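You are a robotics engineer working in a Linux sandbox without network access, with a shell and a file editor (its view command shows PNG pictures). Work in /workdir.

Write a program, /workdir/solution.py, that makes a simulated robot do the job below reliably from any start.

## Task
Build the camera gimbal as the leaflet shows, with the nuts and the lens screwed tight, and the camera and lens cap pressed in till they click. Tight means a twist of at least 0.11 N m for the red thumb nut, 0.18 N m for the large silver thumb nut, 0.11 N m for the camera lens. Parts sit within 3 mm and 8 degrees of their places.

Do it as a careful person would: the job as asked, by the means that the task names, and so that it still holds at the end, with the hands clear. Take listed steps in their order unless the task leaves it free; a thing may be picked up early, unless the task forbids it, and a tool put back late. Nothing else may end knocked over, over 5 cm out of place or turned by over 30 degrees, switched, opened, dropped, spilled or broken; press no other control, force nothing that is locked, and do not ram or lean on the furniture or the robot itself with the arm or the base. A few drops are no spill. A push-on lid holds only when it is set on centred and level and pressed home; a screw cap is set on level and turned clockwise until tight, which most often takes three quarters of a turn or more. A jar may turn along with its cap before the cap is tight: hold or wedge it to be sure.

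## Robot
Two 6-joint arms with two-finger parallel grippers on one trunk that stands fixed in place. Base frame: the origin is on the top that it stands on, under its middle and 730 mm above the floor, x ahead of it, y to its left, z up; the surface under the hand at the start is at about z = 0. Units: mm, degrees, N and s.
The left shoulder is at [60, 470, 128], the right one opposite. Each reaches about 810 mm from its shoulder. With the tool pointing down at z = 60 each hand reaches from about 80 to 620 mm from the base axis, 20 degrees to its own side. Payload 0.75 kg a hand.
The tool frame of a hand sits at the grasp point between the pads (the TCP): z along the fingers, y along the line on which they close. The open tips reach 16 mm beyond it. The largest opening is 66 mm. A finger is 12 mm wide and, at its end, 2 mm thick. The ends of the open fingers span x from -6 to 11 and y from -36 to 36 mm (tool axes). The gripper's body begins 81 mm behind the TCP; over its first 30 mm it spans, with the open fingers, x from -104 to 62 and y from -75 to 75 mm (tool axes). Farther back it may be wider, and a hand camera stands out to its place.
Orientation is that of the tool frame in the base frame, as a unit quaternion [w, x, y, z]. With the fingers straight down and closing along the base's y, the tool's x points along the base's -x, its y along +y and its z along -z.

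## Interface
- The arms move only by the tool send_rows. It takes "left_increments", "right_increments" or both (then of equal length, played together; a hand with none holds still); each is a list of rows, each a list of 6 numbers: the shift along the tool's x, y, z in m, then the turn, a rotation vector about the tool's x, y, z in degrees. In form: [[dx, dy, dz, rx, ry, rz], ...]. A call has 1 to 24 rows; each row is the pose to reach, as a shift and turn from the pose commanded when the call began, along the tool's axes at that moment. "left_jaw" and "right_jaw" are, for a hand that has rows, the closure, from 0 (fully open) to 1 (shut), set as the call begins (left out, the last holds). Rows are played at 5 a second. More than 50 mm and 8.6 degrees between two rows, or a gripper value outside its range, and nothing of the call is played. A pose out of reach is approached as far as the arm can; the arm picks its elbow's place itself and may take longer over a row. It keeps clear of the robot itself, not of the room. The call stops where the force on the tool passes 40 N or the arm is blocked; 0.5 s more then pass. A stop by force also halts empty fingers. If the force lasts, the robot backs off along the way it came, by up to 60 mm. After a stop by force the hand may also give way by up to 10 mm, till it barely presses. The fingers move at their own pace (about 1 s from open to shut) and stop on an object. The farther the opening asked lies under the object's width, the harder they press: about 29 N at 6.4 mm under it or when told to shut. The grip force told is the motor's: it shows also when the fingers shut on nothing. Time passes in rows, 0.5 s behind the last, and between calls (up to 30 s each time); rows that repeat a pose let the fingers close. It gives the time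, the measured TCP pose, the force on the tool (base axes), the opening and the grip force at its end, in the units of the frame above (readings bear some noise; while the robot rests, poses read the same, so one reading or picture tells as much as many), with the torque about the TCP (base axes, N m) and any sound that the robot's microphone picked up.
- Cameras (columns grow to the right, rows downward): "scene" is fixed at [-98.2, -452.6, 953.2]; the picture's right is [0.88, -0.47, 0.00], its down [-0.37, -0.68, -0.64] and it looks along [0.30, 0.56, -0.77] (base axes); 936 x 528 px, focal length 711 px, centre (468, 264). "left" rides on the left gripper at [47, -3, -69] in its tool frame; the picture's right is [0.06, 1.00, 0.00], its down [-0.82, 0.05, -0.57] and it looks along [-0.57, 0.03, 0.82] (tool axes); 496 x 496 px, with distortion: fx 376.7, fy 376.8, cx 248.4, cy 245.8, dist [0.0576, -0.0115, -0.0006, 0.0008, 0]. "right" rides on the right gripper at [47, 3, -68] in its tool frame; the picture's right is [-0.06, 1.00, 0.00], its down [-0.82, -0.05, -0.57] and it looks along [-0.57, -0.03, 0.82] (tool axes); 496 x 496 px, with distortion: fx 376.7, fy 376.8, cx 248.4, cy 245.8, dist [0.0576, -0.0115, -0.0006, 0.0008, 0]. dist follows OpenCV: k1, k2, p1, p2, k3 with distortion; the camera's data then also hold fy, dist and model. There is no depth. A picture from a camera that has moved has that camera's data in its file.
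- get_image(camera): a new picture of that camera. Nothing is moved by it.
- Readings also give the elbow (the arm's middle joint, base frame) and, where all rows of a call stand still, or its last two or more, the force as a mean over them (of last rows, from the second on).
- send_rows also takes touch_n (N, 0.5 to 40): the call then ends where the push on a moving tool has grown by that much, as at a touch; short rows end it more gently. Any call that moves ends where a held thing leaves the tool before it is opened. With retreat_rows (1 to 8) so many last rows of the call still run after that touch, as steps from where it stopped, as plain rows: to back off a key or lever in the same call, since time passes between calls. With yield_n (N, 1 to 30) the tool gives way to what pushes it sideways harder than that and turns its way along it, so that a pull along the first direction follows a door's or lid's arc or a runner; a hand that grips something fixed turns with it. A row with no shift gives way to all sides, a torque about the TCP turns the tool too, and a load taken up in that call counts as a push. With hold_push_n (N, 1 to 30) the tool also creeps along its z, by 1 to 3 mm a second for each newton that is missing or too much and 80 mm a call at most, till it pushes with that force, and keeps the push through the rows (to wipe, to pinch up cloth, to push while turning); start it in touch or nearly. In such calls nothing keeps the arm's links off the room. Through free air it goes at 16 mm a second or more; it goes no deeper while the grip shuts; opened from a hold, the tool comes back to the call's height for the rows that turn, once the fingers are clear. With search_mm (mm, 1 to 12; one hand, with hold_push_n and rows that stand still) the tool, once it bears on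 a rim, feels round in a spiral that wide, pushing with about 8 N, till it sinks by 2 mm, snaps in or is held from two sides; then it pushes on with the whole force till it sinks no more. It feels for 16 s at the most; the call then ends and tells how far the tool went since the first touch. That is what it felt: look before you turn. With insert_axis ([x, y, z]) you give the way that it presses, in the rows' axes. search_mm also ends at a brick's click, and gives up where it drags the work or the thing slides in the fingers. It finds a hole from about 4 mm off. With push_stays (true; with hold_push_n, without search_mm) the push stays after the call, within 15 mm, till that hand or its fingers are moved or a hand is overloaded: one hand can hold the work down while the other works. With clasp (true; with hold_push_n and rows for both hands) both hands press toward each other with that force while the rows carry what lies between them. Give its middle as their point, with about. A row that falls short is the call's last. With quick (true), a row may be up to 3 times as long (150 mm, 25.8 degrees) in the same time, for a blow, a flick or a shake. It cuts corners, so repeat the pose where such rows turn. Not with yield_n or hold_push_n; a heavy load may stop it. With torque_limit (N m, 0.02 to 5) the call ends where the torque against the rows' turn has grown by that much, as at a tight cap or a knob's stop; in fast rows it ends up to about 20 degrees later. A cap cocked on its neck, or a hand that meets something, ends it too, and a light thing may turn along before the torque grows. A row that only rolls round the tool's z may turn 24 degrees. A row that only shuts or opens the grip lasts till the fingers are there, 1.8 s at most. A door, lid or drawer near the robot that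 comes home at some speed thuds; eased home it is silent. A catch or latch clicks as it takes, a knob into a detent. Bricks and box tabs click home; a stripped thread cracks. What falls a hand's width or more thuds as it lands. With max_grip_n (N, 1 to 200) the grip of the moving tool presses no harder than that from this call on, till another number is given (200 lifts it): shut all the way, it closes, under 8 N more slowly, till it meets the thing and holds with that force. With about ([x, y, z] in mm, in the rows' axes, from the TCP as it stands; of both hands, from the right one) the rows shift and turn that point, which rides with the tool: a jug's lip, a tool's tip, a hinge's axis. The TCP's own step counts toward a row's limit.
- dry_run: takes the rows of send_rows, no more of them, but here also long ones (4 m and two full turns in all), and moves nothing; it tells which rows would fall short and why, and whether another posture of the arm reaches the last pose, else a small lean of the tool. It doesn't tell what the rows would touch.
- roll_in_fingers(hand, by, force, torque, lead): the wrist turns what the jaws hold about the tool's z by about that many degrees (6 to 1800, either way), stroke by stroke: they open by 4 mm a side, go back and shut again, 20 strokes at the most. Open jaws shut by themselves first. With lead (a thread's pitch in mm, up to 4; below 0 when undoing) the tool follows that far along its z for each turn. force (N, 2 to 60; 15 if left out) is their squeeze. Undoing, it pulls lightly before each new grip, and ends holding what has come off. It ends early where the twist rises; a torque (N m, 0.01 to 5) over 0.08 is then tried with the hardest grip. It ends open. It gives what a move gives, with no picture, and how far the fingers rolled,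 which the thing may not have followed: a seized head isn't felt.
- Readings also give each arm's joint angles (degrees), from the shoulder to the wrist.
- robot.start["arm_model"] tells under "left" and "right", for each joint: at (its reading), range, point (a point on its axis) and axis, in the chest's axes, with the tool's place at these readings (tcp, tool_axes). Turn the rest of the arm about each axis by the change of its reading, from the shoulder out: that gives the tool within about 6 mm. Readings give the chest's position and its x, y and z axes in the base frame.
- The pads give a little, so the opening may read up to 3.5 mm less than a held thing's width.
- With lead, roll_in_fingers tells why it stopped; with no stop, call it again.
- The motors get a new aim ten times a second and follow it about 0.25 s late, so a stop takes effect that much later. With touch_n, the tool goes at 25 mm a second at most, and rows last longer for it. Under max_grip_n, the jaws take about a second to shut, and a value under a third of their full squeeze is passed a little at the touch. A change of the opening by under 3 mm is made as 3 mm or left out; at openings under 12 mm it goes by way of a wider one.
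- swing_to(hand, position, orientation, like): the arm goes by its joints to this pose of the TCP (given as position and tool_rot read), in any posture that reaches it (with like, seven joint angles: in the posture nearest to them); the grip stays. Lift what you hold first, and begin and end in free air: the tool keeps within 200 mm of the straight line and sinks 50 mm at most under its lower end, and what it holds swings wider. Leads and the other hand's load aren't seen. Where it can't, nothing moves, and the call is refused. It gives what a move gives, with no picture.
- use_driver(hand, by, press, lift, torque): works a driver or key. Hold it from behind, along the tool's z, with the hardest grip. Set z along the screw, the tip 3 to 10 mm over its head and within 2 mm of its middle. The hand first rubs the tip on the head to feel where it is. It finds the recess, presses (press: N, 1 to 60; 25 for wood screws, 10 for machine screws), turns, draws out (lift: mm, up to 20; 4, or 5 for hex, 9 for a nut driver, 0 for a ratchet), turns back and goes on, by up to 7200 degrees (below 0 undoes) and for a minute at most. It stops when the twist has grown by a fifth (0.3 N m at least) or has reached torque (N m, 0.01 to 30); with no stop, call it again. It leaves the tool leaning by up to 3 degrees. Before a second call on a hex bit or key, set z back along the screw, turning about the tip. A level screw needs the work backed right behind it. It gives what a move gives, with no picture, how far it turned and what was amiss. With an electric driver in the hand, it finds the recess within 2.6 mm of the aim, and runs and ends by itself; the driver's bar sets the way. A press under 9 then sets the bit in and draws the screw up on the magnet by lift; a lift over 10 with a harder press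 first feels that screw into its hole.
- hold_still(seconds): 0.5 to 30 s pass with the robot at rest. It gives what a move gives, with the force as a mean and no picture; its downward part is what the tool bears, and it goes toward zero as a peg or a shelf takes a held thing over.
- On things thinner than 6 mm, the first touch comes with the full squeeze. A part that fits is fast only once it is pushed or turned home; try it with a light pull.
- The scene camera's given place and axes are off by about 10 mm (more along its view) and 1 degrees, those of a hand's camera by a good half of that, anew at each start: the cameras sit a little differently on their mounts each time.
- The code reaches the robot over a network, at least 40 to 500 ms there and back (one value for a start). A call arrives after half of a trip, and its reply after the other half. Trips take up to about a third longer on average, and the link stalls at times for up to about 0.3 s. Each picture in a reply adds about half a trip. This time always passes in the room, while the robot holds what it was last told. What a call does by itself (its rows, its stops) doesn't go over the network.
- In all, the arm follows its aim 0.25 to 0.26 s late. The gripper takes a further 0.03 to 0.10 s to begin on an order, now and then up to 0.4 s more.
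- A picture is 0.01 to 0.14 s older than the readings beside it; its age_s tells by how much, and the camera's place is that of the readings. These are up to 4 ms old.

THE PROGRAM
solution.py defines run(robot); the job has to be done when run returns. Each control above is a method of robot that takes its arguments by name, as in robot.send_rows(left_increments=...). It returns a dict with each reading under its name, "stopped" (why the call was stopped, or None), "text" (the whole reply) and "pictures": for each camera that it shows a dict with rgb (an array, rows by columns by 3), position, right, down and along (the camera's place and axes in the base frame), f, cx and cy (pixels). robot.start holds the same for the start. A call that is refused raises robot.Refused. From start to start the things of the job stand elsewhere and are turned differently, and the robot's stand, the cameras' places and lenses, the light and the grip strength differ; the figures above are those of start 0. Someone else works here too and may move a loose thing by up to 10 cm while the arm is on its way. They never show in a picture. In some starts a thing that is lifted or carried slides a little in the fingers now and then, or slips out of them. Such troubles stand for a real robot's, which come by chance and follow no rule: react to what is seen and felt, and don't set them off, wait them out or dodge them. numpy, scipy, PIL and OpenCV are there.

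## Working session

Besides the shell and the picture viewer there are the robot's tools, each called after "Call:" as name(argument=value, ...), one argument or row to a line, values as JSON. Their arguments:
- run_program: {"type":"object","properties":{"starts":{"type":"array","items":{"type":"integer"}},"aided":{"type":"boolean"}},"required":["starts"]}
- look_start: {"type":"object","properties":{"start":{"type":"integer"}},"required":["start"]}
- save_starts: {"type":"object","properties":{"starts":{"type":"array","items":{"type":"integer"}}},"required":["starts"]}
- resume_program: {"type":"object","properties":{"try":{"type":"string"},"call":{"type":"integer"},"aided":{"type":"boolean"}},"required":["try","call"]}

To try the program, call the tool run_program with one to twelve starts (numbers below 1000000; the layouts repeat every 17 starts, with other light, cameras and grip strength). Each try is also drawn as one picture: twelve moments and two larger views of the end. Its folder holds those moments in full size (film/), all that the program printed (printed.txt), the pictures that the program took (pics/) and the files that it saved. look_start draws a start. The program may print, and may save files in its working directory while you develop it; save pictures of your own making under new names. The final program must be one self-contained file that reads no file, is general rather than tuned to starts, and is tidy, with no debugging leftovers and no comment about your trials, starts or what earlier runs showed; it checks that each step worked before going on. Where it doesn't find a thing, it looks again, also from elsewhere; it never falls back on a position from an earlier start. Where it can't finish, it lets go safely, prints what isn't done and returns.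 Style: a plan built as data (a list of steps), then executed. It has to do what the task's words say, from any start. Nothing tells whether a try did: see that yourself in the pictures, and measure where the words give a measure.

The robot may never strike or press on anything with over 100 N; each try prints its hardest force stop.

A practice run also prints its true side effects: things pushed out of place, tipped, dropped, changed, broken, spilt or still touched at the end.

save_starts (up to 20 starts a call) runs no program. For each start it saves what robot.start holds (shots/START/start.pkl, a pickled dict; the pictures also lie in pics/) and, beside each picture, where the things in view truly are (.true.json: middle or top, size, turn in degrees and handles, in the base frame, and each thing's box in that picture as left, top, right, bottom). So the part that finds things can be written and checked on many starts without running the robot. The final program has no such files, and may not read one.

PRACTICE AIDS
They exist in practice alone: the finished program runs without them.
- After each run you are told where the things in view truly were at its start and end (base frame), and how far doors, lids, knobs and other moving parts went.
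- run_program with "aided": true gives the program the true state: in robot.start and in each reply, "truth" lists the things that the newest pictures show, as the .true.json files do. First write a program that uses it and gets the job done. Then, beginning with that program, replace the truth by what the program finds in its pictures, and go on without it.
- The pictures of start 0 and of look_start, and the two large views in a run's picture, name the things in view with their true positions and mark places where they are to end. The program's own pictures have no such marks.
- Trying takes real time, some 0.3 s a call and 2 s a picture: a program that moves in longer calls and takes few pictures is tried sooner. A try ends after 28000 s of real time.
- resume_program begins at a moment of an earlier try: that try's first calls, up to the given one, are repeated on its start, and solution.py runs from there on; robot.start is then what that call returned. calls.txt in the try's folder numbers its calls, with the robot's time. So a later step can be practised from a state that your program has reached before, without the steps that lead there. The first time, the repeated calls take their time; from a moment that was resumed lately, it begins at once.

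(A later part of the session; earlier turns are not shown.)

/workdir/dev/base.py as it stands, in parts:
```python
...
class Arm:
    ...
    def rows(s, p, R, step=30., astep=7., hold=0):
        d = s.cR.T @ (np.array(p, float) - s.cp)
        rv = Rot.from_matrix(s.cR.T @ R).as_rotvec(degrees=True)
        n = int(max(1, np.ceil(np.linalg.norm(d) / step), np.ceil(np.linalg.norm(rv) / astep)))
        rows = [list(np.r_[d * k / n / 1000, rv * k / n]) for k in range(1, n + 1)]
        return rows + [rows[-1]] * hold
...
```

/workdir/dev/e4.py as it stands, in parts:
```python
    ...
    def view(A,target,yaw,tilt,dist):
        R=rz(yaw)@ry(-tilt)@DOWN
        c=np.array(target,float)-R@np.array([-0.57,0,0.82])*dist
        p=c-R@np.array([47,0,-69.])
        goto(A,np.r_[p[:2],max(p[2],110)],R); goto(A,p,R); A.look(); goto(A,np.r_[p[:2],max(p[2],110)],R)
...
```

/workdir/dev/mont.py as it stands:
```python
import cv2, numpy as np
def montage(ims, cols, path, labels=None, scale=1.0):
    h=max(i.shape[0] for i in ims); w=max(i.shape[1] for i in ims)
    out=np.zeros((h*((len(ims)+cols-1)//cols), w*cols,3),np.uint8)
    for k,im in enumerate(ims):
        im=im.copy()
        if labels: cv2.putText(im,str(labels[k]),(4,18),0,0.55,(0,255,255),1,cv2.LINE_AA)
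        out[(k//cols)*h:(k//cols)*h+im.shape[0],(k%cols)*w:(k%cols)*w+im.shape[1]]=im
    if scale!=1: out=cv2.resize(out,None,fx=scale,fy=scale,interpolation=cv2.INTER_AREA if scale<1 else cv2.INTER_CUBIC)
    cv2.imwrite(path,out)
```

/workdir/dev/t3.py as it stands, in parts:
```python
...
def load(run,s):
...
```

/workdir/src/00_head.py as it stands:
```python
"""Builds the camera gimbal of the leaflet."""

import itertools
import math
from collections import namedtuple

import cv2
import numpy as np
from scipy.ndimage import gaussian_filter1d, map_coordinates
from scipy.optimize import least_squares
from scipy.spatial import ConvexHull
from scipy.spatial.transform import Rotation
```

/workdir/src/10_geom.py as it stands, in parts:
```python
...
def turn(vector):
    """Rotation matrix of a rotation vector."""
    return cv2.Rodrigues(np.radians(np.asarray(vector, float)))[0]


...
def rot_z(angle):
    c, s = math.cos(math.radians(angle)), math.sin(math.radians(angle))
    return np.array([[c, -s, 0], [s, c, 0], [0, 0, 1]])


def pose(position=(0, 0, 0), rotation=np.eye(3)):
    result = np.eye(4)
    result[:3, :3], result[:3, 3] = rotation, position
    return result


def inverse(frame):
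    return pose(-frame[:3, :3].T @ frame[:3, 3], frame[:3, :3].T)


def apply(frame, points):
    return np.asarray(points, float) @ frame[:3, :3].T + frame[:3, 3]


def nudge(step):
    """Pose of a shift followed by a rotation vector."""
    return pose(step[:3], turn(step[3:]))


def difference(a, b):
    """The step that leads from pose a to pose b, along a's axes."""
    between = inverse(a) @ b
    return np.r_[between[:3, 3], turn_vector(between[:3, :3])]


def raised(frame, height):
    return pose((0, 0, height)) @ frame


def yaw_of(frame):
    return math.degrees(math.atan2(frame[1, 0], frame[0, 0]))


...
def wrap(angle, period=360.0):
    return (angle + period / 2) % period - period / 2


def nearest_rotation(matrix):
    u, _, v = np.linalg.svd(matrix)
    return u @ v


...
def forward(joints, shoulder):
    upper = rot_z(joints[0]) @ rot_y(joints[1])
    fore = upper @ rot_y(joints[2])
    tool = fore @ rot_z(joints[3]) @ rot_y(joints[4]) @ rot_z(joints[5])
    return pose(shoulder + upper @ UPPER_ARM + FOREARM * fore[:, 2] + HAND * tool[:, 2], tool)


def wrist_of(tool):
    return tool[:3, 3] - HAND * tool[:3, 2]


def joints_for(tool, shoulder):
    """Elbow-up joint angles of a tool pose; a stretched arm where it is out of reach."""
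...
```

View /workdir/view/a.png

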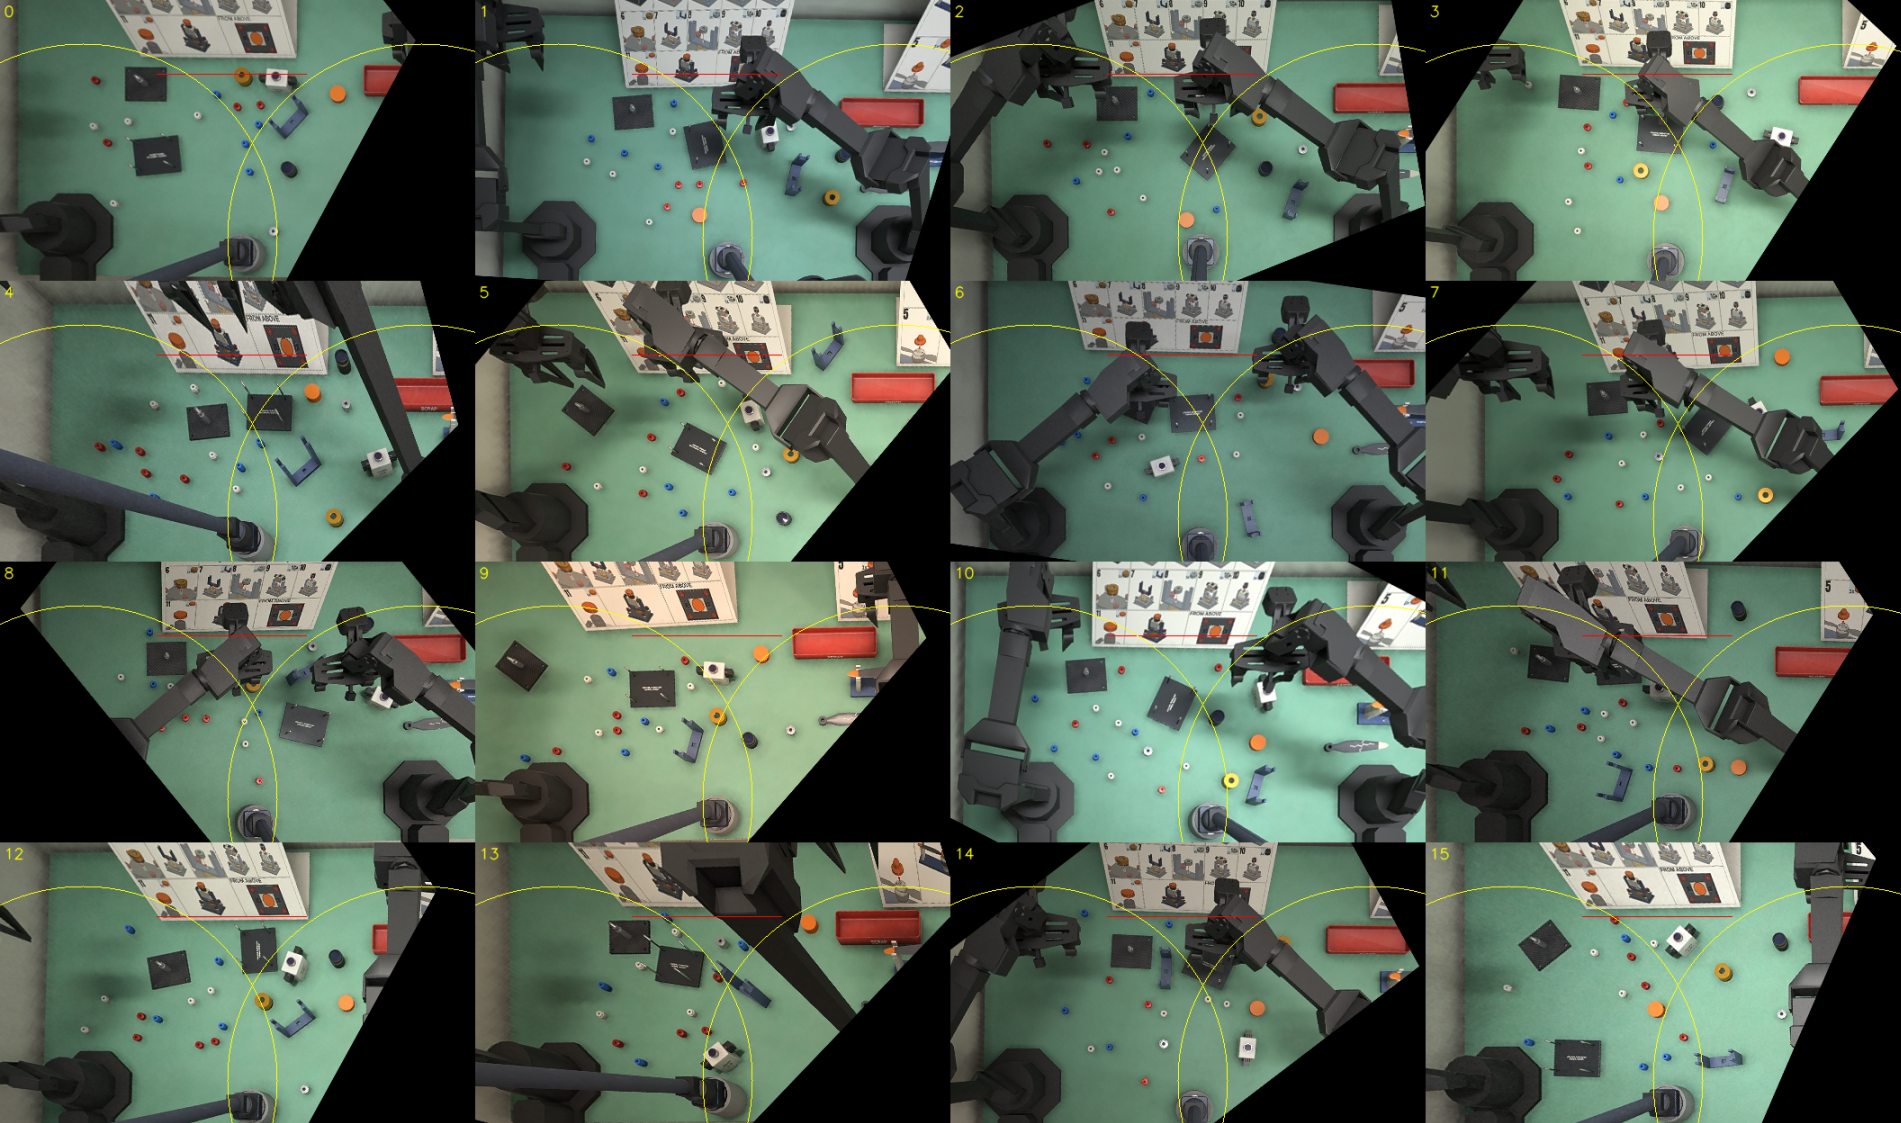

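```bash
cd /workdir
cat > src/20_shapes.py <<'EOF'


# ---------------------------------------------------------------- shapes

BOTH = (1, -1)


class Solid:
    """A convex body: its corners, its face planes and samples along its edges."""

    def __init__(self, corners, spacing=2.0):
        hull = ConvexHull(corners)
        self.corners = corners[hull.vertices]
        self.planes = np.unique(hull.equations.round(6), axis=0)
        face, k = np.nonzero(hull.neighbors > np.arange(len(hull.neighbors))[:, None])
        sides = np.stack([hull.equations[face], hull.equations[hull.neighbors[face, k]]], axis=1)
        bend = (sides[:, 0, :3] * sides[:, 1, :3]).sum(axis=1)
        start = corners[hull.simplices[face, (k + 1) % 3]]
        along = corners[hull.simplices[face, (k + 2) % 3]] - start
        length = np.linalg.norm(along, axis=1)
        counts = np.maximum(1, np.round(length / spacing)).astype(int) * ((bend < 0.9999) & (length > 0.3))
        edge = np.repeat(np.arange(len(counts)), counts)
        share = np.concatenate([(np.arange(n) + 0.5) / n for n in counts if n])
        self.samples = start[edge] + share[:, None] * along[edge]
        self.tangents = along[edge] / length[edge, None]
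        self.sides, self.sharp = sides[edge], bend[edge] < 0.6

    def moved(self, frame):
        other, back = copy.copy(self), inverse(frame)
        other.corners, other.samples = apply(frame, self.corners), apply(frame, self.samples)
        other.tangents = self.tangents @ frame[:3, :3].T
        other.planes, other.sides = self.planes @ back, self.sides @ back
        return other

    def outline(self, eye):
        """Which edge samples lie on the silhouette or on a crease that faces the eye."""
        front = self.sides[..., :3] @ eye + self.sides[..., 3] > 0
        return (front[:, 0] != front[:, 1]) | (front[:, 0] & self.sharp)

    def distance(self, points):
        """How far points lie outside, at least."""
        return (points @ self.planes[:, :3].T + self.planes[:, 3]).max(axis=1)

    def hides(self, points, eye, margin):
        near = points @ self.planes[:, :3].T + self.planes[:, 3] - margin
        far = self.planes[:, :3] @ eye + self.planes[:, 3] - margin
        with np.errstate(divide="ignore", invalid="ignore"):
            crossing = near / (near - far)
        enters = np.where(far < near, crossing, 0).max(axis=1).clip(0, None)
        return enters < np.where(far > near, crossing, 1).min(axis=1).clip(None, 1)


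def moved(solids, frame):
    return [solid.moved(frame) for solid in solids]


def corners_of(x, y, z):
    return np.array(list(itertools.product(x, y, z)), float)


def box(x, y, z):
    return Solid(corners_of(x, y, z))


def lathe(profile, at=(0, 0), facets=32):
    """A round body from its (radius, height) profile."""
    angles = np.arange(facets) * 2 * np.pi / facets
    return Solid(np.array([(at[0] + radius * math.cos(a), at[1] + radius * math.sin(a), z)
                           for radius, z in profile for a in angles]))


def disc(radius, z, at=(0, 0)):
    """A hole or a glass, as it shows in a top face."""
    return lathe([(radius, z), (radius, z + 0.02)], at, 20)


def ring(radius, height, bore):
    return [lathe([(radius, 0), (radius, height)]), disc(bore, height)]


def damper(height, belt, bore):
    return [lathe([(7.55, 0), (9.2, belt), (9.2, height - belt), (7.55, height)]), disc(bore, height)]


# Where the fingertips take a part: their middle, the width between them and the hand's
# yaws (None: any), all in the part's frame, and the squeeze in N.
Grip = namedtuple("Grip", "tips width yaws force")
# period: the turn about z after which the part looks the same (0: round).
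Kind = namedtuple("Kind", "name colour height radius period grips solids")

STUDS = [(46 * a, 36 * b) for a in BOTH for b in BOTH]
STUD_TOP = 47
DIAGONAL = math.degrees(math.atan2(36, 46))

BASE = Kind("mounting plate", "dark", STUD_TOP, 80, 180,
            [Grip((x, y, 20), 5, [DIAGONAL * np.sign(x * y) + 90 * s for s in BOTH], 29) for x, y in STUDS],
            [box((-62, 62), (-50, 50), (0, 6))]
            + [lathe([(2.5, 6), (2.5, STUD_TOP - 1), (1.7, STUD_TOP)], at, 12) for at in STUDS])
BLUE = Kind("blue damper", "blue", 16, 9.2, 0, [Grip((0, 0, 3), 18.4, None, 14)], damper(16, 5, 3.2))
WHITE = Kind("white damper", "light", 12, 9.2, 0, [Grip((0, 0, 2.5), 18.4, None, 14)], damper(12, 3.5, 3))
FLOAT = Kind("floating plate", "dark", 40, 73, 180, [Grip((0, 0, 12), 15, [0, 90, 180, 270], 29)],
             [box((-56, 56), (-46, 46), (0, 3)), lathe([(7.5, 3), (7.5, 23)]), box((-5, 5), (-5, 5), (23, 29)),
              lathe([(4, 29), (4, 39), (3, 40)], facets=16)] + [disc(3.1, 3, at) for at in STUDS])
RED = Kind("red thumb nut", "red", 12, 10, 0, [Grip((0, 0, 3), 20, None, 29)], ring(10, 12, 2.8))
MOTOR = Kind("pan motor", "yellow", 20, 21, 0, [Grip((0, 0, 6), 42, None, 29)], ring(21, 20, 7.8))
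YOKE = Kind("yoke", "blue", 66, 50, 180, [Grip((43 * a, 0, 34), 10, [90, 270], 29) for a in BOTH],
            [box((-48, 48), (-14, 14), (0, 6)), box((-5.3, 5.3), (-5.3, 5.3), (6, 6.02))]
            + [box((38 * a, 48 * a), (-14, 14), (6, 50)) for a in BOTH]
            + [box((38 * a, 48 * a), (8.5 * b, 14 * b), (50, 66)) for a in BOTH for b in BOTH])
SILVER = Kind("silver thumb nut", "light", 13, 13, 0, [Grip((0, 0, 4), 26, None, 29)], ring(13, 13, 4.3))
CAMERA = Kind("camera", "light", 44, 49, 180, [Grip((0, 0, 18), 44, [0, 180], 29)],
              [Solid(np.r_[corners_of((-28, 28), (-20.5, 20.5), (1.5, 36.5)),
                           corners_of((-26.5, 26.5), (-22, 22), (1.5, 36.5)),
                           corners_of((-26.5, 26.5), (-20.5, 20.5), (0, 38))]),
               lathe([(12, 38), (12, 42.8), (10.8, 44)]), disc(9.3, 44)]
              + [box((28 * a, 48 * a), (-8, 8), (20, 36)) for a in BOTH])
LENS = Kind("lens", "dark", 30, 18, 0, [Grip((0, 0, 11), 36, None, 29)], ring(18, 30, 14.7))
CAP = Kind("lens cap", "yellow", 10, 21.4, 0, [Grip((0, 0, 2.5), 42.8, None, 25)], [lathe([(21.4, 0), (21.4, 10)])])
KIT = [(BASE, 1), (BLUE, 4), (FLOAT, 1), (WHITE, 4), (RED, 4), (MOTOR, 1), (YOKE, 1), (SILVER, 1),
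       (CAMERA, 1), (LENS, 1), (CAP, 1)]

# The hand, in the tool frame.
TIPS = np.array([3.1, 0.0, 16.1])
FULL_OPENING = 66.0
FINGER = np.array([[-1.8, 0, 16.1], [8.1, 0, 16.1], [8.1, 1.7, 16.1], [-1.8, 1.7, 16.1],
                   [-33.4, 8.7, -70], [25, 8.7, -70], [25, 40, -70], [-33.4, 40, -70]])
FINGERS = [Solid(FINGER * [1, side, 1]) for side in BOTH]
FINGER_EDGES = np.array([[[-18.7, 4.65, -30], [-1.8, 0, 16.1]], [[-1.8, 0, 16.1], [8.1, 0, 16.1]],
                         [[8.1, 1.7, 16.1], [14.2, 15.6, -15]]])
HOUSING = [box((-104, 62), (-75, 75), (-200, -81)), box((28, 75), (-26, 26), (-110, -55))]


def fingers(opening):
    return [finger.moved(pose((0, side * opening / 2, 0))) for finger, side in zip(FINGERS, BOTH)]


class Part:
    """One part of the kit and where it is; a fitted part also has its seat on the mounting plate."""

    def __init__(self, kind, frame):
        self.kind, self.frame, self.seat = kind, frame, None

    @property
    def middle(self):
        return apply(self.frame, (0, 0, self.kind.height / 2))

    def solids(self):
        return moved(self.kind.solids, self.frame)
EOF
sed -i 's/^import itertools/import copy\nimport itertools/' src/00_head.py
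cat > src/30_vision.py <<'EOF'


# ---------------------------------------------------------------- pictures

def chroma(rgb):
    """Log red and log blue against green, which shadows leave alone, and log green."""
    light = np.log(cv2.GaussianBlur(rgb.astype(np.float32), (0, 0), 0.7) + 6)
    return light[..., 0] - light[..., 1], light[..., 2] - light[..., 1], light[..., 1]


def mat_colour(rgb):
    red, blue, green = chroma(rgb)
    greenish = (red < -0.15) & (blue < -0.03) & (blue > -0.5) & (green > 3.8)
    return np.median(rgb[greenish], axis=0) if greenish.mean() > 0.1 else None


class View:
    """An undistorted picture of a hand camera, with the arm's state when it was taken."""

    def __init__(self, arm, picture):
        self.arm, self.joints, self.opening = arm, arm.joints, arm.opening
        self.focal = np.array([picture["f"], picture["fy"]])
        self.centre = np.array([picture["cx"], picture["cy"]])
        lens = np.array([[self.focal[0], 0, self.centre[0]], [0, self.focal[1], self.centre[1]], [0, 0, 1]])
        self.size = np.array(picture["rgb"].shape[1::-1])
        maps = cv2.initUndistortRectifyMap(lens, np.array(picture["dist"], float), None, lens,
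                                           tuple(map(int, self.size)), cv2.CV_32FC1)
        self.rgb = cv2.remap(np.asarray(picture["rgb"], np.uint8), *maps, cv2.INTER_CUBIC,
                             borderMode=cv2.BORDER_REPLICATE)
        self.valid = (maps[0] > 2) & (maps[0] < self.size[0] - 3) & (maps[1] > 2) & (maps[1] < self.size[1] - 3)
        self.locate()

    def locate(self):
        """Places the camera by the arm's present calibration."""
        self.tool = self.arm.tool_at(self.joints)
        self.camera = self.tool @ self.arm.mount()
        self.eye = self.camera[:3, 3]

    def project(self, points):
        local = (points - self.eye) @ self.camera[:3, :3]
        return self.centre + self.focal * local[..., :2] / np.maximum(local[..., 2:], 1.0)

    def on_level(self, pixels, height):
        """Where the rays of pixels meet a level plane."""
        pixels = np.asarray(pixels, float)
        rays = np.concatenate([(pixels - self.centre) / self.focal, np.ones_like(pixels[..., :1])], axis=-1)
        rays = rays @ self.camera[:3, :3].T
        return self.eye + rays * (height - self.eye[2]) / np.minimum(rays[..., 2:], -1e-3)

    def lookup(self, image, pixels):
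        """An image's values at pixels; nothing beyond the picture."""
        u, v = np.moveaxis(np.round(pixels).clip(0, self.size - 1).astype(int), -1, 0)
        return image[v, u] * self.valid[v, u]

    def fingers(self):
        return moved(fingers(self.opening), self.tool)

    def silhouette(self, solids):
        mask = np.zeros(self.valid.shape, np.uint8)
        for solid in solids:
            points = solid.samples[(solid.samples - self.eye) @ self.camera[:3, 2] > 5]
            if len(points) > 2:
                outline = cv2.convexHull(np.round(self.project(points) * 8).astype(np.int32))
                cv2.fillConvexPoly(mask, outline, 1, shift=3)
        return mask.astype(bool)

    def free(self, blockers=()):
        """The pixels that neither the fingers nor the blockers cover."""
        covered = self.silhouette(self.fingers() + list(blockers)).astype(np.uint8)
        return self.valid & (cv2.dilate(covered, np.ones((9, 9), np.uint8)) == 0)

    @cached_property
    def colours(self):
        """A mask for each colour of the parts, judged against the mat."""
        mat = np.log(self.arm.mat + 6)
        red, blue, green = chroma(self.rgb)
        red, blue, green = red - (mat[0] - mat[1]), blue - (mat[2] - mat[1]), green - mat[1]
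        masks = {"mat": (red < 0.14) & (blue < 0.2) & (blue > -0.3),
                 "blue": (blue > 0.36) & (blue > red + 0.25),
                 "red": (red > 0.7) & (blue > -0.08),
                 "yellow": (red > 0.35) & (blue < -0.12)}
        plain = ~(masks["mat"] | masks["blue"] | masks["red"] | masks["yellow"])
        return {**masks, "dark": plain & (green < -0.35), "light": plain & (green > -1.1)}

    @cached_property
    def contrast(self):
        """Colour channels in which a shadow on the mat makes only a weak edge."""
        hue = self.arm.mat / np.linalg.norm(self.arm.mat)
        light = self.rgb @ hue
        return np.dstack([self.rgb - light[..., None] * hue, 0.2 * light]).astype(np.float32)

    @cached_property
    def grain(self):
        """For each pixel, the doubled direction of its edge as a complex number, up to 1 for a clear edge."""
        smooth = cv2.GaussianBlur(self.contrast, (0, 0), 1.0)
        slope = cv2.Sobel(smooth, -1, 1, 0, scale=1 / 8) + 1j * cv2.Sobel(smooth, -1, 0, 1, scale=1 / 8)
        doubled = (slope**2).sum(axis=2) / ((abs(slope)**2).sum(axis=2) + 1.5)
        return cv2.GaussianBlur(doubled.real, (0, 0), 1.0) + 1j * cv2.GaussianBlur(doubled.imag, (0, 0), 1.0)

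    def forget(self):
        for name in ("colours", "contrast", "grain"):
            self.__dict__.pop(name, None)

    def normals(self, points, tangents):
        along = self.project(points + 0.1 * tangents) - self.project(points)
        return along[..., ::-1] * [1, -1] / np.maximum(np.linalg.norm(along, axis=-1, keepdims=True), 1e-9)

    def agreement(self, points, tangents):
        """For each edge sample, how clearly the picture shows an edge there that runs its way."""
        normals = self.normals(points, tangents)
        return (self.lookup(self.grain, self.project(points)) * (normals[..., 0] - 1j * normals[..., 1])**2).real

    def edges(self, pixels, normals, span):
        """How far along its normal the nearest clear edge lies from each pixel, and its strength."""
        steps = np.arange(-span - 2, span + 2.01, 0.5)
        across = np.array([-1.5, -0.5, 0.5, 1.5])[:, None] * (normals[:, None, None, ::-1] * [-1, 1])
        probes = pixels[:, None, None] + steps[:, None, None] * normals[:, None, None] + across
        probes = probes.reshape(len(pixels), -1, 2).astype(np.float32)
        profile = cv2.remap(self.contrast, probes, None, cv2.INTER_LINEAR, borderMode=cv2.BORDER_REPLICATE)
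        profile = profile.reshape(len(pixels), len(steps), 4, -1).mean(axis=2)
        slope = 2 * np.linalg.norm(gaussian_filter1d(profile, 1.5, axis=1, order=1, mode="nearest"), axis=2)
        before, at, after, steps = slope[:, :-2], slope[:, 1:-1], slope[:, 2:], steps[1:-1]
        peaks = (at > before) & (at >= after) & (abs(steps) <= span)
        merit = peaks * (np.minimum(at, 6) * np.exp(-(steps / span)**2) + 0.01 * at)
        best = np.arange(len(pixels)), merit.argmax(axis=1)
        bulge = np.minimum(before[best] - 2 * at[best] + after[best], -1e-6)
        return steps[best[1]] + (0.25 * (before[best] - after[best]) / bulge).clip(-0.5, 0.5), at[best] * peaks[best]

    def outline(self, solids, blockers):
        """The edge samples of solids that this view can show, and their tangents."""
        chosen = [solid.outline(self.eye) for solid in solids]
        points = np.concatenate([solid.samples[c] for solid, c in zip(solids, chosen)])
        tangents = np.concatenate([solid.tangents[c] for solid, c in zip(solids, chosen)])
        owner = np.repeat(np.arange(len(solids)), [c.sum() for c in chosen])
        shown = self.lookup(self.valid, self.project(points))
        for index, solid in enumerate(solids + blockers):
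            tested = shown & (owner != index)
            shown[tested] = ~solid.hides(points[tested], self.eye, -0.05 if index < len(solids) else 0.8)
        return points[shown], tangents[shown]


# ---------------------------------------------------------------- fitting shapes to pictures

Fit = namedtuple("Fit", "frame quality samples")


def grid(*axes):
    """All steps over the given (span, pitch) of each of the six axes; 0 for an axis that stays."""
    values = [np.linspace(-axis[0], axis[0], 2 * math.ceil(axis[0] / axis[1]) + 1) if axis else [0] for axis in axes]
    return np.array(list(itertools.product(*values)))


def best_step(view, points, tangents, pivot, steps):
    """Of the steps about a pivot, the one that lays most edge samples on edges, as a motion."""
    few = slice(None, None, len(points) // 160 + 1)
    points, tangents = apply(inverse(pivot), points[few]), tangents[few] @ pivot[:3, :3]
    scores = []
    for some in np.array_split(steps, len(steps) // 500 + 1):
        turns = (pivot[:3, :3] @ Rotation.from_rotvec(some[:, 3:], degrees=True).as_matrix()).transpose(0, 2, 1)
        scores.append(view.agreement(points @ turns + apply(pivot, some[:, :3])[:, None], tangents @ turns).mean(axis=1))
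    doubt = ((steps / np.maximum(abs(steps).max(axis=0), 1e-9))**2).sum(axis=1)
    return pivot @ nudge(steps[np.argmax(np.concatenate(scores) * (1 - 0.05 * doubt))]) @ inverse(pivot)


def align(view, outline_at, pivot, spread, steps=None):
    """The motion that lays an outline on the picture's edges.

    outline_at gives the edge samples for a motion. spread is the motion's expected size along
    and about the pivot's axes, and steps are the motions to try first.
    """
    motion = np.eye(4)
    points, tangents = outline_at(motion)
    if steps is not None and len(points) >= 8:
        motion = best_step(view, points, tangents, pivot, steps)
    step, weights = difference(pivot, motion @ pivot), 1 / np.maximum(spread, 1e-3)**2
    for span in (5, 3, 2, 2):
        points, tangents = outline_at(motion)
        if len(points) < 8:
            return Fit(motion, 0.0, 0)
        pixels, normals = view.project(points), view.normals(points, tangents)
        offsets, strength = view.edges(pixels, normals, span)
        local = apply(inverse(motion @ pivot), points)
        slopes = np.stack([((view.project(apply(pivot @ nudge(step + 0.05 * unit), local)) - pixels) * normals).sum(axis=1)
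                           for unit in np.eye(6)], axis=1) / 0.05
        change = np.zeros(6)
        for _ in range(5):
            trust = (strength > 0.8) * np.minimum(1, strength / 3) / (1 + ((offsets - slopes @ change) * 3 / span)**2)
            change = np.linalg.solve(slopes.T * trust @ slopes + np.diag(weights), slopes.T * trust @ offsets - weights * step)
        step = step + change
        motion = pivot @ nudge(step) @ inverse(pivot)
    points, tangents = outline_at(motion)
    return Fit(motion, view.agreement(points, tangents).mean() if len(points) >= 8 else 0.0, len(points))


def fit(view, solids, frame, spread, steps=None, blockers=(), pivot=None):
    """Where the picture shows solids that are expected at frame."""
    blockers = view.fingers() + list(blockers)
    found = align(view, lambda motion: view.outline(moved(solids, motion @ frame), blockers),
                  frame if pivot is None else pivot, np.array(spread, float), steps)
    return found._replace(frame=found.frame @ frame)


def colour_share(view, part, blockers=()):
    """How much of what the view can show of a part has the part's colour, and how much of it that is."""
    whole = view.silhouette(part.solids())
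    shown = cv2.erode(whole.astype(np.uint8), np.ones((3, 3), np.uint8)).astype(bool) & view.free(blockers)
    return view.colours[part.kind.colour][shown].sum() / max(shown.sum(), 30), shown.sum() / max(whole.sum(), 1)
EOF
sed -i 's/^from collections import namedtuple/from collections import namedtuple\nfrom functools import cached_property/; s/gaussian_filter1d, map_coordinates/gaussian_filter1d/' src/00_head.py
cat > src/40_arm.py <<'EOF'


# ---------------------------------------------------------------- the arms

LOWEST_JOINTS = np.array([-170, -60, 14, -60, 5, -170])
HIGHEST_JOINTS = np.array([170, 62, 160, 60, 120, 170])
POLE_CLEARANCE = 180.0


class Setback(Exception):
    """Something did not go as it should; the step can be tried again."""


class Arm:
    """One arm: its readings, its calibration, and moves that allow for its soft, sticky joints.

    errors holds the joints' zero offsets, the shoulder's shift, and the camera's shift and turn.
    """

    def __init__(self, robot, side):
        start = robot.start
        self.robot, self.side, self.sign = robot, side, 1 if side == "left" else -1
        self.shoulder = np.array([60.0, 470.0 * self.sign, 0.0]) + start["chest position"]
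        picture = start["pictures"][side]
        axes = np.array([picture["right"], picture["down"], picture["along"]]).T
        self.camera_turn = nearest_rotation(np.array(start["arm_model"][side]["tool_axes"]) @ axes)
        self.errors = np.zeros(15)
        self.mat = None
        self.held = self.hold = None
        self.read(start)
        self.aim, self.way, self.trim = self.joints, np.zeros(6), np.zeros(6)

    def read(self, reply):
        w, x, y, z = reply[self.side + "_tool_rot"]
        told = pose(reply[self.side + "_position"], Rotation.from_quat([x, y, z, w]).as_matrix())
        self.joints, self.opening = joints_for(told, self.shoulder), reply[self.side + "_width"]
        return reply

    def tool_at(self, joints):
        return forward(joints + self.errors[:6], self.shoulder + self.errors[6:9])

    @property
    def tool(self):
        return self.tool_at(self.joints)

    def mount(self):
        return pose(np.array([47, -3 * self.sign, -68.5]) + self.errors[9:12], self.camera_turn @ turn(self.errors[12:]))

    def joints_to(self, tool):
        return joints_for(tool, self.shoulder + self.errors[6:9]) - self.errors[:6]

    def allows(self, joints):
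        told = forward(joints, self.shoulder)
        return (np.all((joints > LOWEST_JOINTS) & (joints < HIGHEST_JOINTS))
                and np.hypot(*wrist_of(told)[:2]) > POLE_CLEARANCE)

    def bearing(self, point):
        """Distance and direction of a point from the shoulder, seen from above."""
        x, y = np.asarray(point)[:2] - self.shoulder[:2]
        return math.hypot(x, y), math.degrees(math.atan2(y, x))

    def look(self):
        picture = self.robot.get_image(camera=self.side)["pictures"][self.side]
        if self.mat is None:
            self.mat = mat_colour(picture["rgb"])
        return View(self, picture)

    def lead(self, joints):
        """How far the aim must lie beyond the joints, against gravity and against friction."""
        reach = self.bearing(forward(joints, self.shoulder)[:3, 3])[0]
        sag = np.array([0, 0.05 - 0.003 * reach, -0.3, 0, 0, 0])
        return sag + self.trim + self.way * [0.12, 0.45 + 0.0012 * reach, 0.35, 0.17, 0.22, 0.12]

    def send(self, rows, opening=None, **options):
        """One call of rows (mm and degrees, along the commanded tool's axes)."""
        options[self.side + "_increments"] = (np.array(rows, float) * [1e-3, 1e-3, 1e-3, 1, 1, 1]).tolist()
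        if opening is not None:
            options[self.side + "_jaw"] = float(np.clip(1 - opening / FULL_OPENING, 0, 1))
        reply = self.read(self.robot.send_rows(**options))
        if reply["stopped"]:
            self.aim, self.way = self.joints, np.zeros(6)
        else:
            self.aim = joints_for(forward(self.aim, self.shoulder) @ nudge(np.array(rows[-1], float)), self.shoulder)
        return reply

    def follow(self, path, **options):
        """Takes the joints along a path; tells why it was stopped, if it was."""
        aims, last, last_aim = [], self.joints, self.aim
        for joints in path:
            self.way = np.where(abs(joints - last) > 0.03, np.sign(joints - last), self.way)
            aim = joints + self.lead(joints)
            step = difference(forward(last_aim, self.shoulder), forward(aim, self.shoulder))
            count = int(max(np.linalg.norm(step[:3]) / 45, np.linalg.norm(step[3:]) / 8)) + 1
            aims += list(np.linspace(last_aim, aim, count + 1)[1:])
            last, last_aim = joints, aim
        aims.append(last_aim)
        for first in range(0, len(aims), 24):
            origin = forward(self.aim, self.shoulder)
            reply = self.send([difference(origin, forward(aim, self.shoulder)) for aim in aims[first:first + 24]], **options)
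            if reply["stopped"]:
                return reply["stopped"]
        return None

    def line_to(self, tool, pace=12.0):
        """The joints' path on which the tool goes straight to a pose."""
        start = self.tool
        step = difference(start, tool)
        count = int(max(np.linalg.norm(step[:3]) / pace, np.linalg.norm(step[3:]) / 6)) + 1
        return [self.joints_to(start @ nudge(step * k / count)) for k in range(1, count + 1)]

    def slide(self, tool, pace=12.0, **options):
        return self.follow(self.line_to(tool, pace), **options)

    def settle(self, tool, point=TIPS, within=0.45, tries=10):
        """Corrects the joints until a point of the tool stands where that pose puts it; gives the miss."""
        goal = self.joints_to(tool)
        for attempt in range(tries + 1):
            miss = apply(self.tool, point) - apply(tool, point)
            tilt = np.linalg.norm(difference(self.tool, tool)[3:])
            if attempt == tries or (np.hypot(*miss[:2]) < within * (1 + attempt / tries) and abs(miss[2]) < 1.2 and tilt < 1):
                return miss
            target = self.joints + self.correction(goal, point)
            self.follow([target])
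            self.trim = (self.trim + 0.6 * (target - self.joints)).clip(-1.5, 1.5)

    def correction(self, goal, point):
        """Far joints go to the goal; waist and elbow, the finest, make up for those that are near enough."""
        change = np.where(abs(goal - self.joints) > [0, 0.14, 0, 0.4, 0.4, 0.4], goal - self.joints, 0)
        change[[0, 2]] = 0
        place = apply(self.tool_at(self.joints + change), point)[:2]
        levers = np.array([apply(self.tool_at(self.joints + change + unit), point)[:2] - place for unit in np.eye(6)[[0, 2]]])
        needed = np.linalg.lstsq(levers.T, apply(self.tool_at(goal), point)[:2] - place, rcond=None)[0]
        change[[0, 2]] = np.where(abs(needed) * np.linalg.norm(levers, axis=1) > 0.25, needed, 0)
        return change

    def set_jaws(self, opening, force=200):
        return self.send([np.zeros(6)] * 2, opening, max_grip_n=force)

    def press(self, force, rows=8, **options):
        """Goes down, and pushes with a force for a while."""
        down = self.tool[:3, :3].T @ [0, 0, -1]
        if "search_mm" in options:
            options["insert_axis"] = down.tolist()
        reply = self.send([np.zeros(6)] * rows, hold_push_n=force, **options)
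        self.after_contact(reply)
        return reply

    def after_contact(self, reply):
        """The robot moves the aim while it pushes: takes a guess at where it is."""
        if not reply["stopped"]:
            self.way = np.array([0, 1, 0, 0, 0, 0])
            self.aim = self.joints + self.lead(self.joints)

    def rebase(self):
        """In free air: makes the aim known again."""
        self.way, self.trim = np.zeros(6), np.zeros(6)
        self.aim = self.joints + self.lead(self.joints)
        told = forward(self.aim, self.shoulder)
        x, y, z, w = Rotation.from_matrix(told[:3, :3]).as_quat().tolist()
        self.read(self.robot.swing_to(hand=self.side, position=told[:3, 3].tolist(), orientation=[w, x, y, z]))
EOF
cat > dev/t13.py <<'EOF'
import sys,time
exec(''.join(open(f'src/{f}.py').read() for f in ('00_head','10_geom','20_shapes','30_vision')))
from lib0 import pickle
from mont import montage
np.set_printoptions(suppress=True,precision=2,linewidth=200)
V,X0,T=pickle.load(open('dev/views0.pkl','rb'))
class A:
    def __init__(s,v): s.v=v; s.joints=0; s.opening=v['w']; s.mat=mat_colour(v['pic']['rgb'])
    def tool_at(s,j): return raised(s.v['tool'],.6)
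    def mount(s): return inverse(s.v['tool'])@s.v['cam']
parts=[Part(k,pose((x,y,0),rot_z(a))) for k,x,y,a in [(BASE,267,248,96),(FLOAT,462,280,-90),(YOKE,360,-121,138),(CAMERA,462,-90,86),(LENS,228,-116,0),(CAP,437,-244,0),(MOTOR,479,11,0),(SILVER,62,-72,0)]]+[Part({'blue':BLUE,'white':WHITE,'red':RED}[t[0]],pose((*t[1][:2],0))) for t in T]
rng=np.random.default_rng(0); R={}
t0=time.time();n=0
for v in V:
    a=A(v)
    if a.mat is None: continue
    w=View(a,v['pic'])
    for i,p in enumerate(parts):
        if np.linalg.norm(p.middle-w.eye)>260 or (p.middle-w.eye)@w.camera[:3,2]<30: continue
        cs,vis=colour_share(w,p)
        if vis<.6 or not w.lookup(w.valid,w.project(p.middle)): continue
        f0=p.frame@nudge(np.r_[rng.uniform(-5,5,2),0,0,0,rng.uniform(-4,4)]); d=np.linalg.norm(p.middle-w.eye)/125
        f=fit(w,p.kind.solids,f0,(5,5,0,0,0,5 if p.kind.period else 0),grid((7,d),(7,d),0,0,0,(6,2) if p.kind.period else 0)); n+=1
        R.setdefault(i,[]).append([*(f.frame[:2,3]-p.frame[:2,3]),wrap(yaw_of(f.frame)-yaw_of(p.frame))*(p.kind.period>0),f.quality,cs])
print((time.time()-t0)/n,n)
for i in sorted(R): r=np.array(R[i]); print(parts[i].kind.name.ljust(16),len(r),r.mean(0),r.std(0)[:3],r.min(0)[3:])
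EOF
python3 dev/t13.py
```

```text
0.11728349152733297 102
mounting plate   6 [ 0.48 -0.5   0.18  0.72  0.66] [0.15 0.37 0.19] [0.61 0.02]
floating plate   7 [ 0.26 -0.03  0.01  0.63  0.87] [0.19 0.15 0.05] [0.58 0.64]
yoke             6 [ 0.18 -0.31 -0.3   0.6   0.14] [0.48 0.14 0.2 ] [0.53 0.05]
camera           11 [-0.12 -0.33 -0.4   0.67  0.84] [0.37 0.76 0.65] [0.58 0.77]
lens             9 [ 0.51 -0.56  0.    0.7   0.49] [0.65 1.05 0.  ] [0.5  0.21]
lens cap         4 [-0.48 -2.15  0.    0.47  0.61] [0.66 3.61 0.  ] [-0.01  0.  ]
pan motor        5 [-0.6  -0.69  0.    0.81  0.79] [0.43 1.95 0.  ] [0.76 0.76]
silver thumb nut 3 [ 1.52 -1.34  0.    0.74  0.74] [0.15 0.03 0.  ] [0.67 0.7 ]
blue damper      5 [ 0.1  -0.2   0.    0.82  0.99] [0.26 0.17 0.  ] [0.64 0.98]
white damper     10 [-0.32 -0.48  0.    0.8   0.93] [0.36 0.36 0.  ] [0.72 0.8 ]
blue damper      3 [-0.27 -0.63  0.    0.8   0.98] [0.06 0.08 0.  ] [0.65 0.96]
blue damper      8 [-0.12 -0.24  0.    0.82  0.88] [0.33 0.34 0.  ] [0.38 0.09]
white damper     1 [ 0.44 -0.23  0.    0.83  0.99] [0. 0. 0.] [0.83 0.99]
blue damper      3 [-0.01 -0.04  0.    0.86  0.99] [0.64 0.37 0.  ] [0.82 0.98]
white damper     2 [ 0.11 -0.16  0.    0.75  0.99] [0.23 0.06 0.  ] [0.69 0.99]
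red thumb nut    5 [-0.07  0.27  0.    0.79  0.64] [0.24 0.31 0.  ] [0.71 0.46]
red thumb nut    6 [-0.15 -0.61  0.    0.77  0.63] [0.6 0.8 0. ] [0.45 0.51]
red thumb nut    7 [-0.01 -0.06  0.    0.85  0.65] [0.6  0.77 0.  ] [0.8  0.52]
red thumb nut    1 [4.57 0.69 0.   0.68 0.56] [0. 0. 0.] [0.68 0.56]
```

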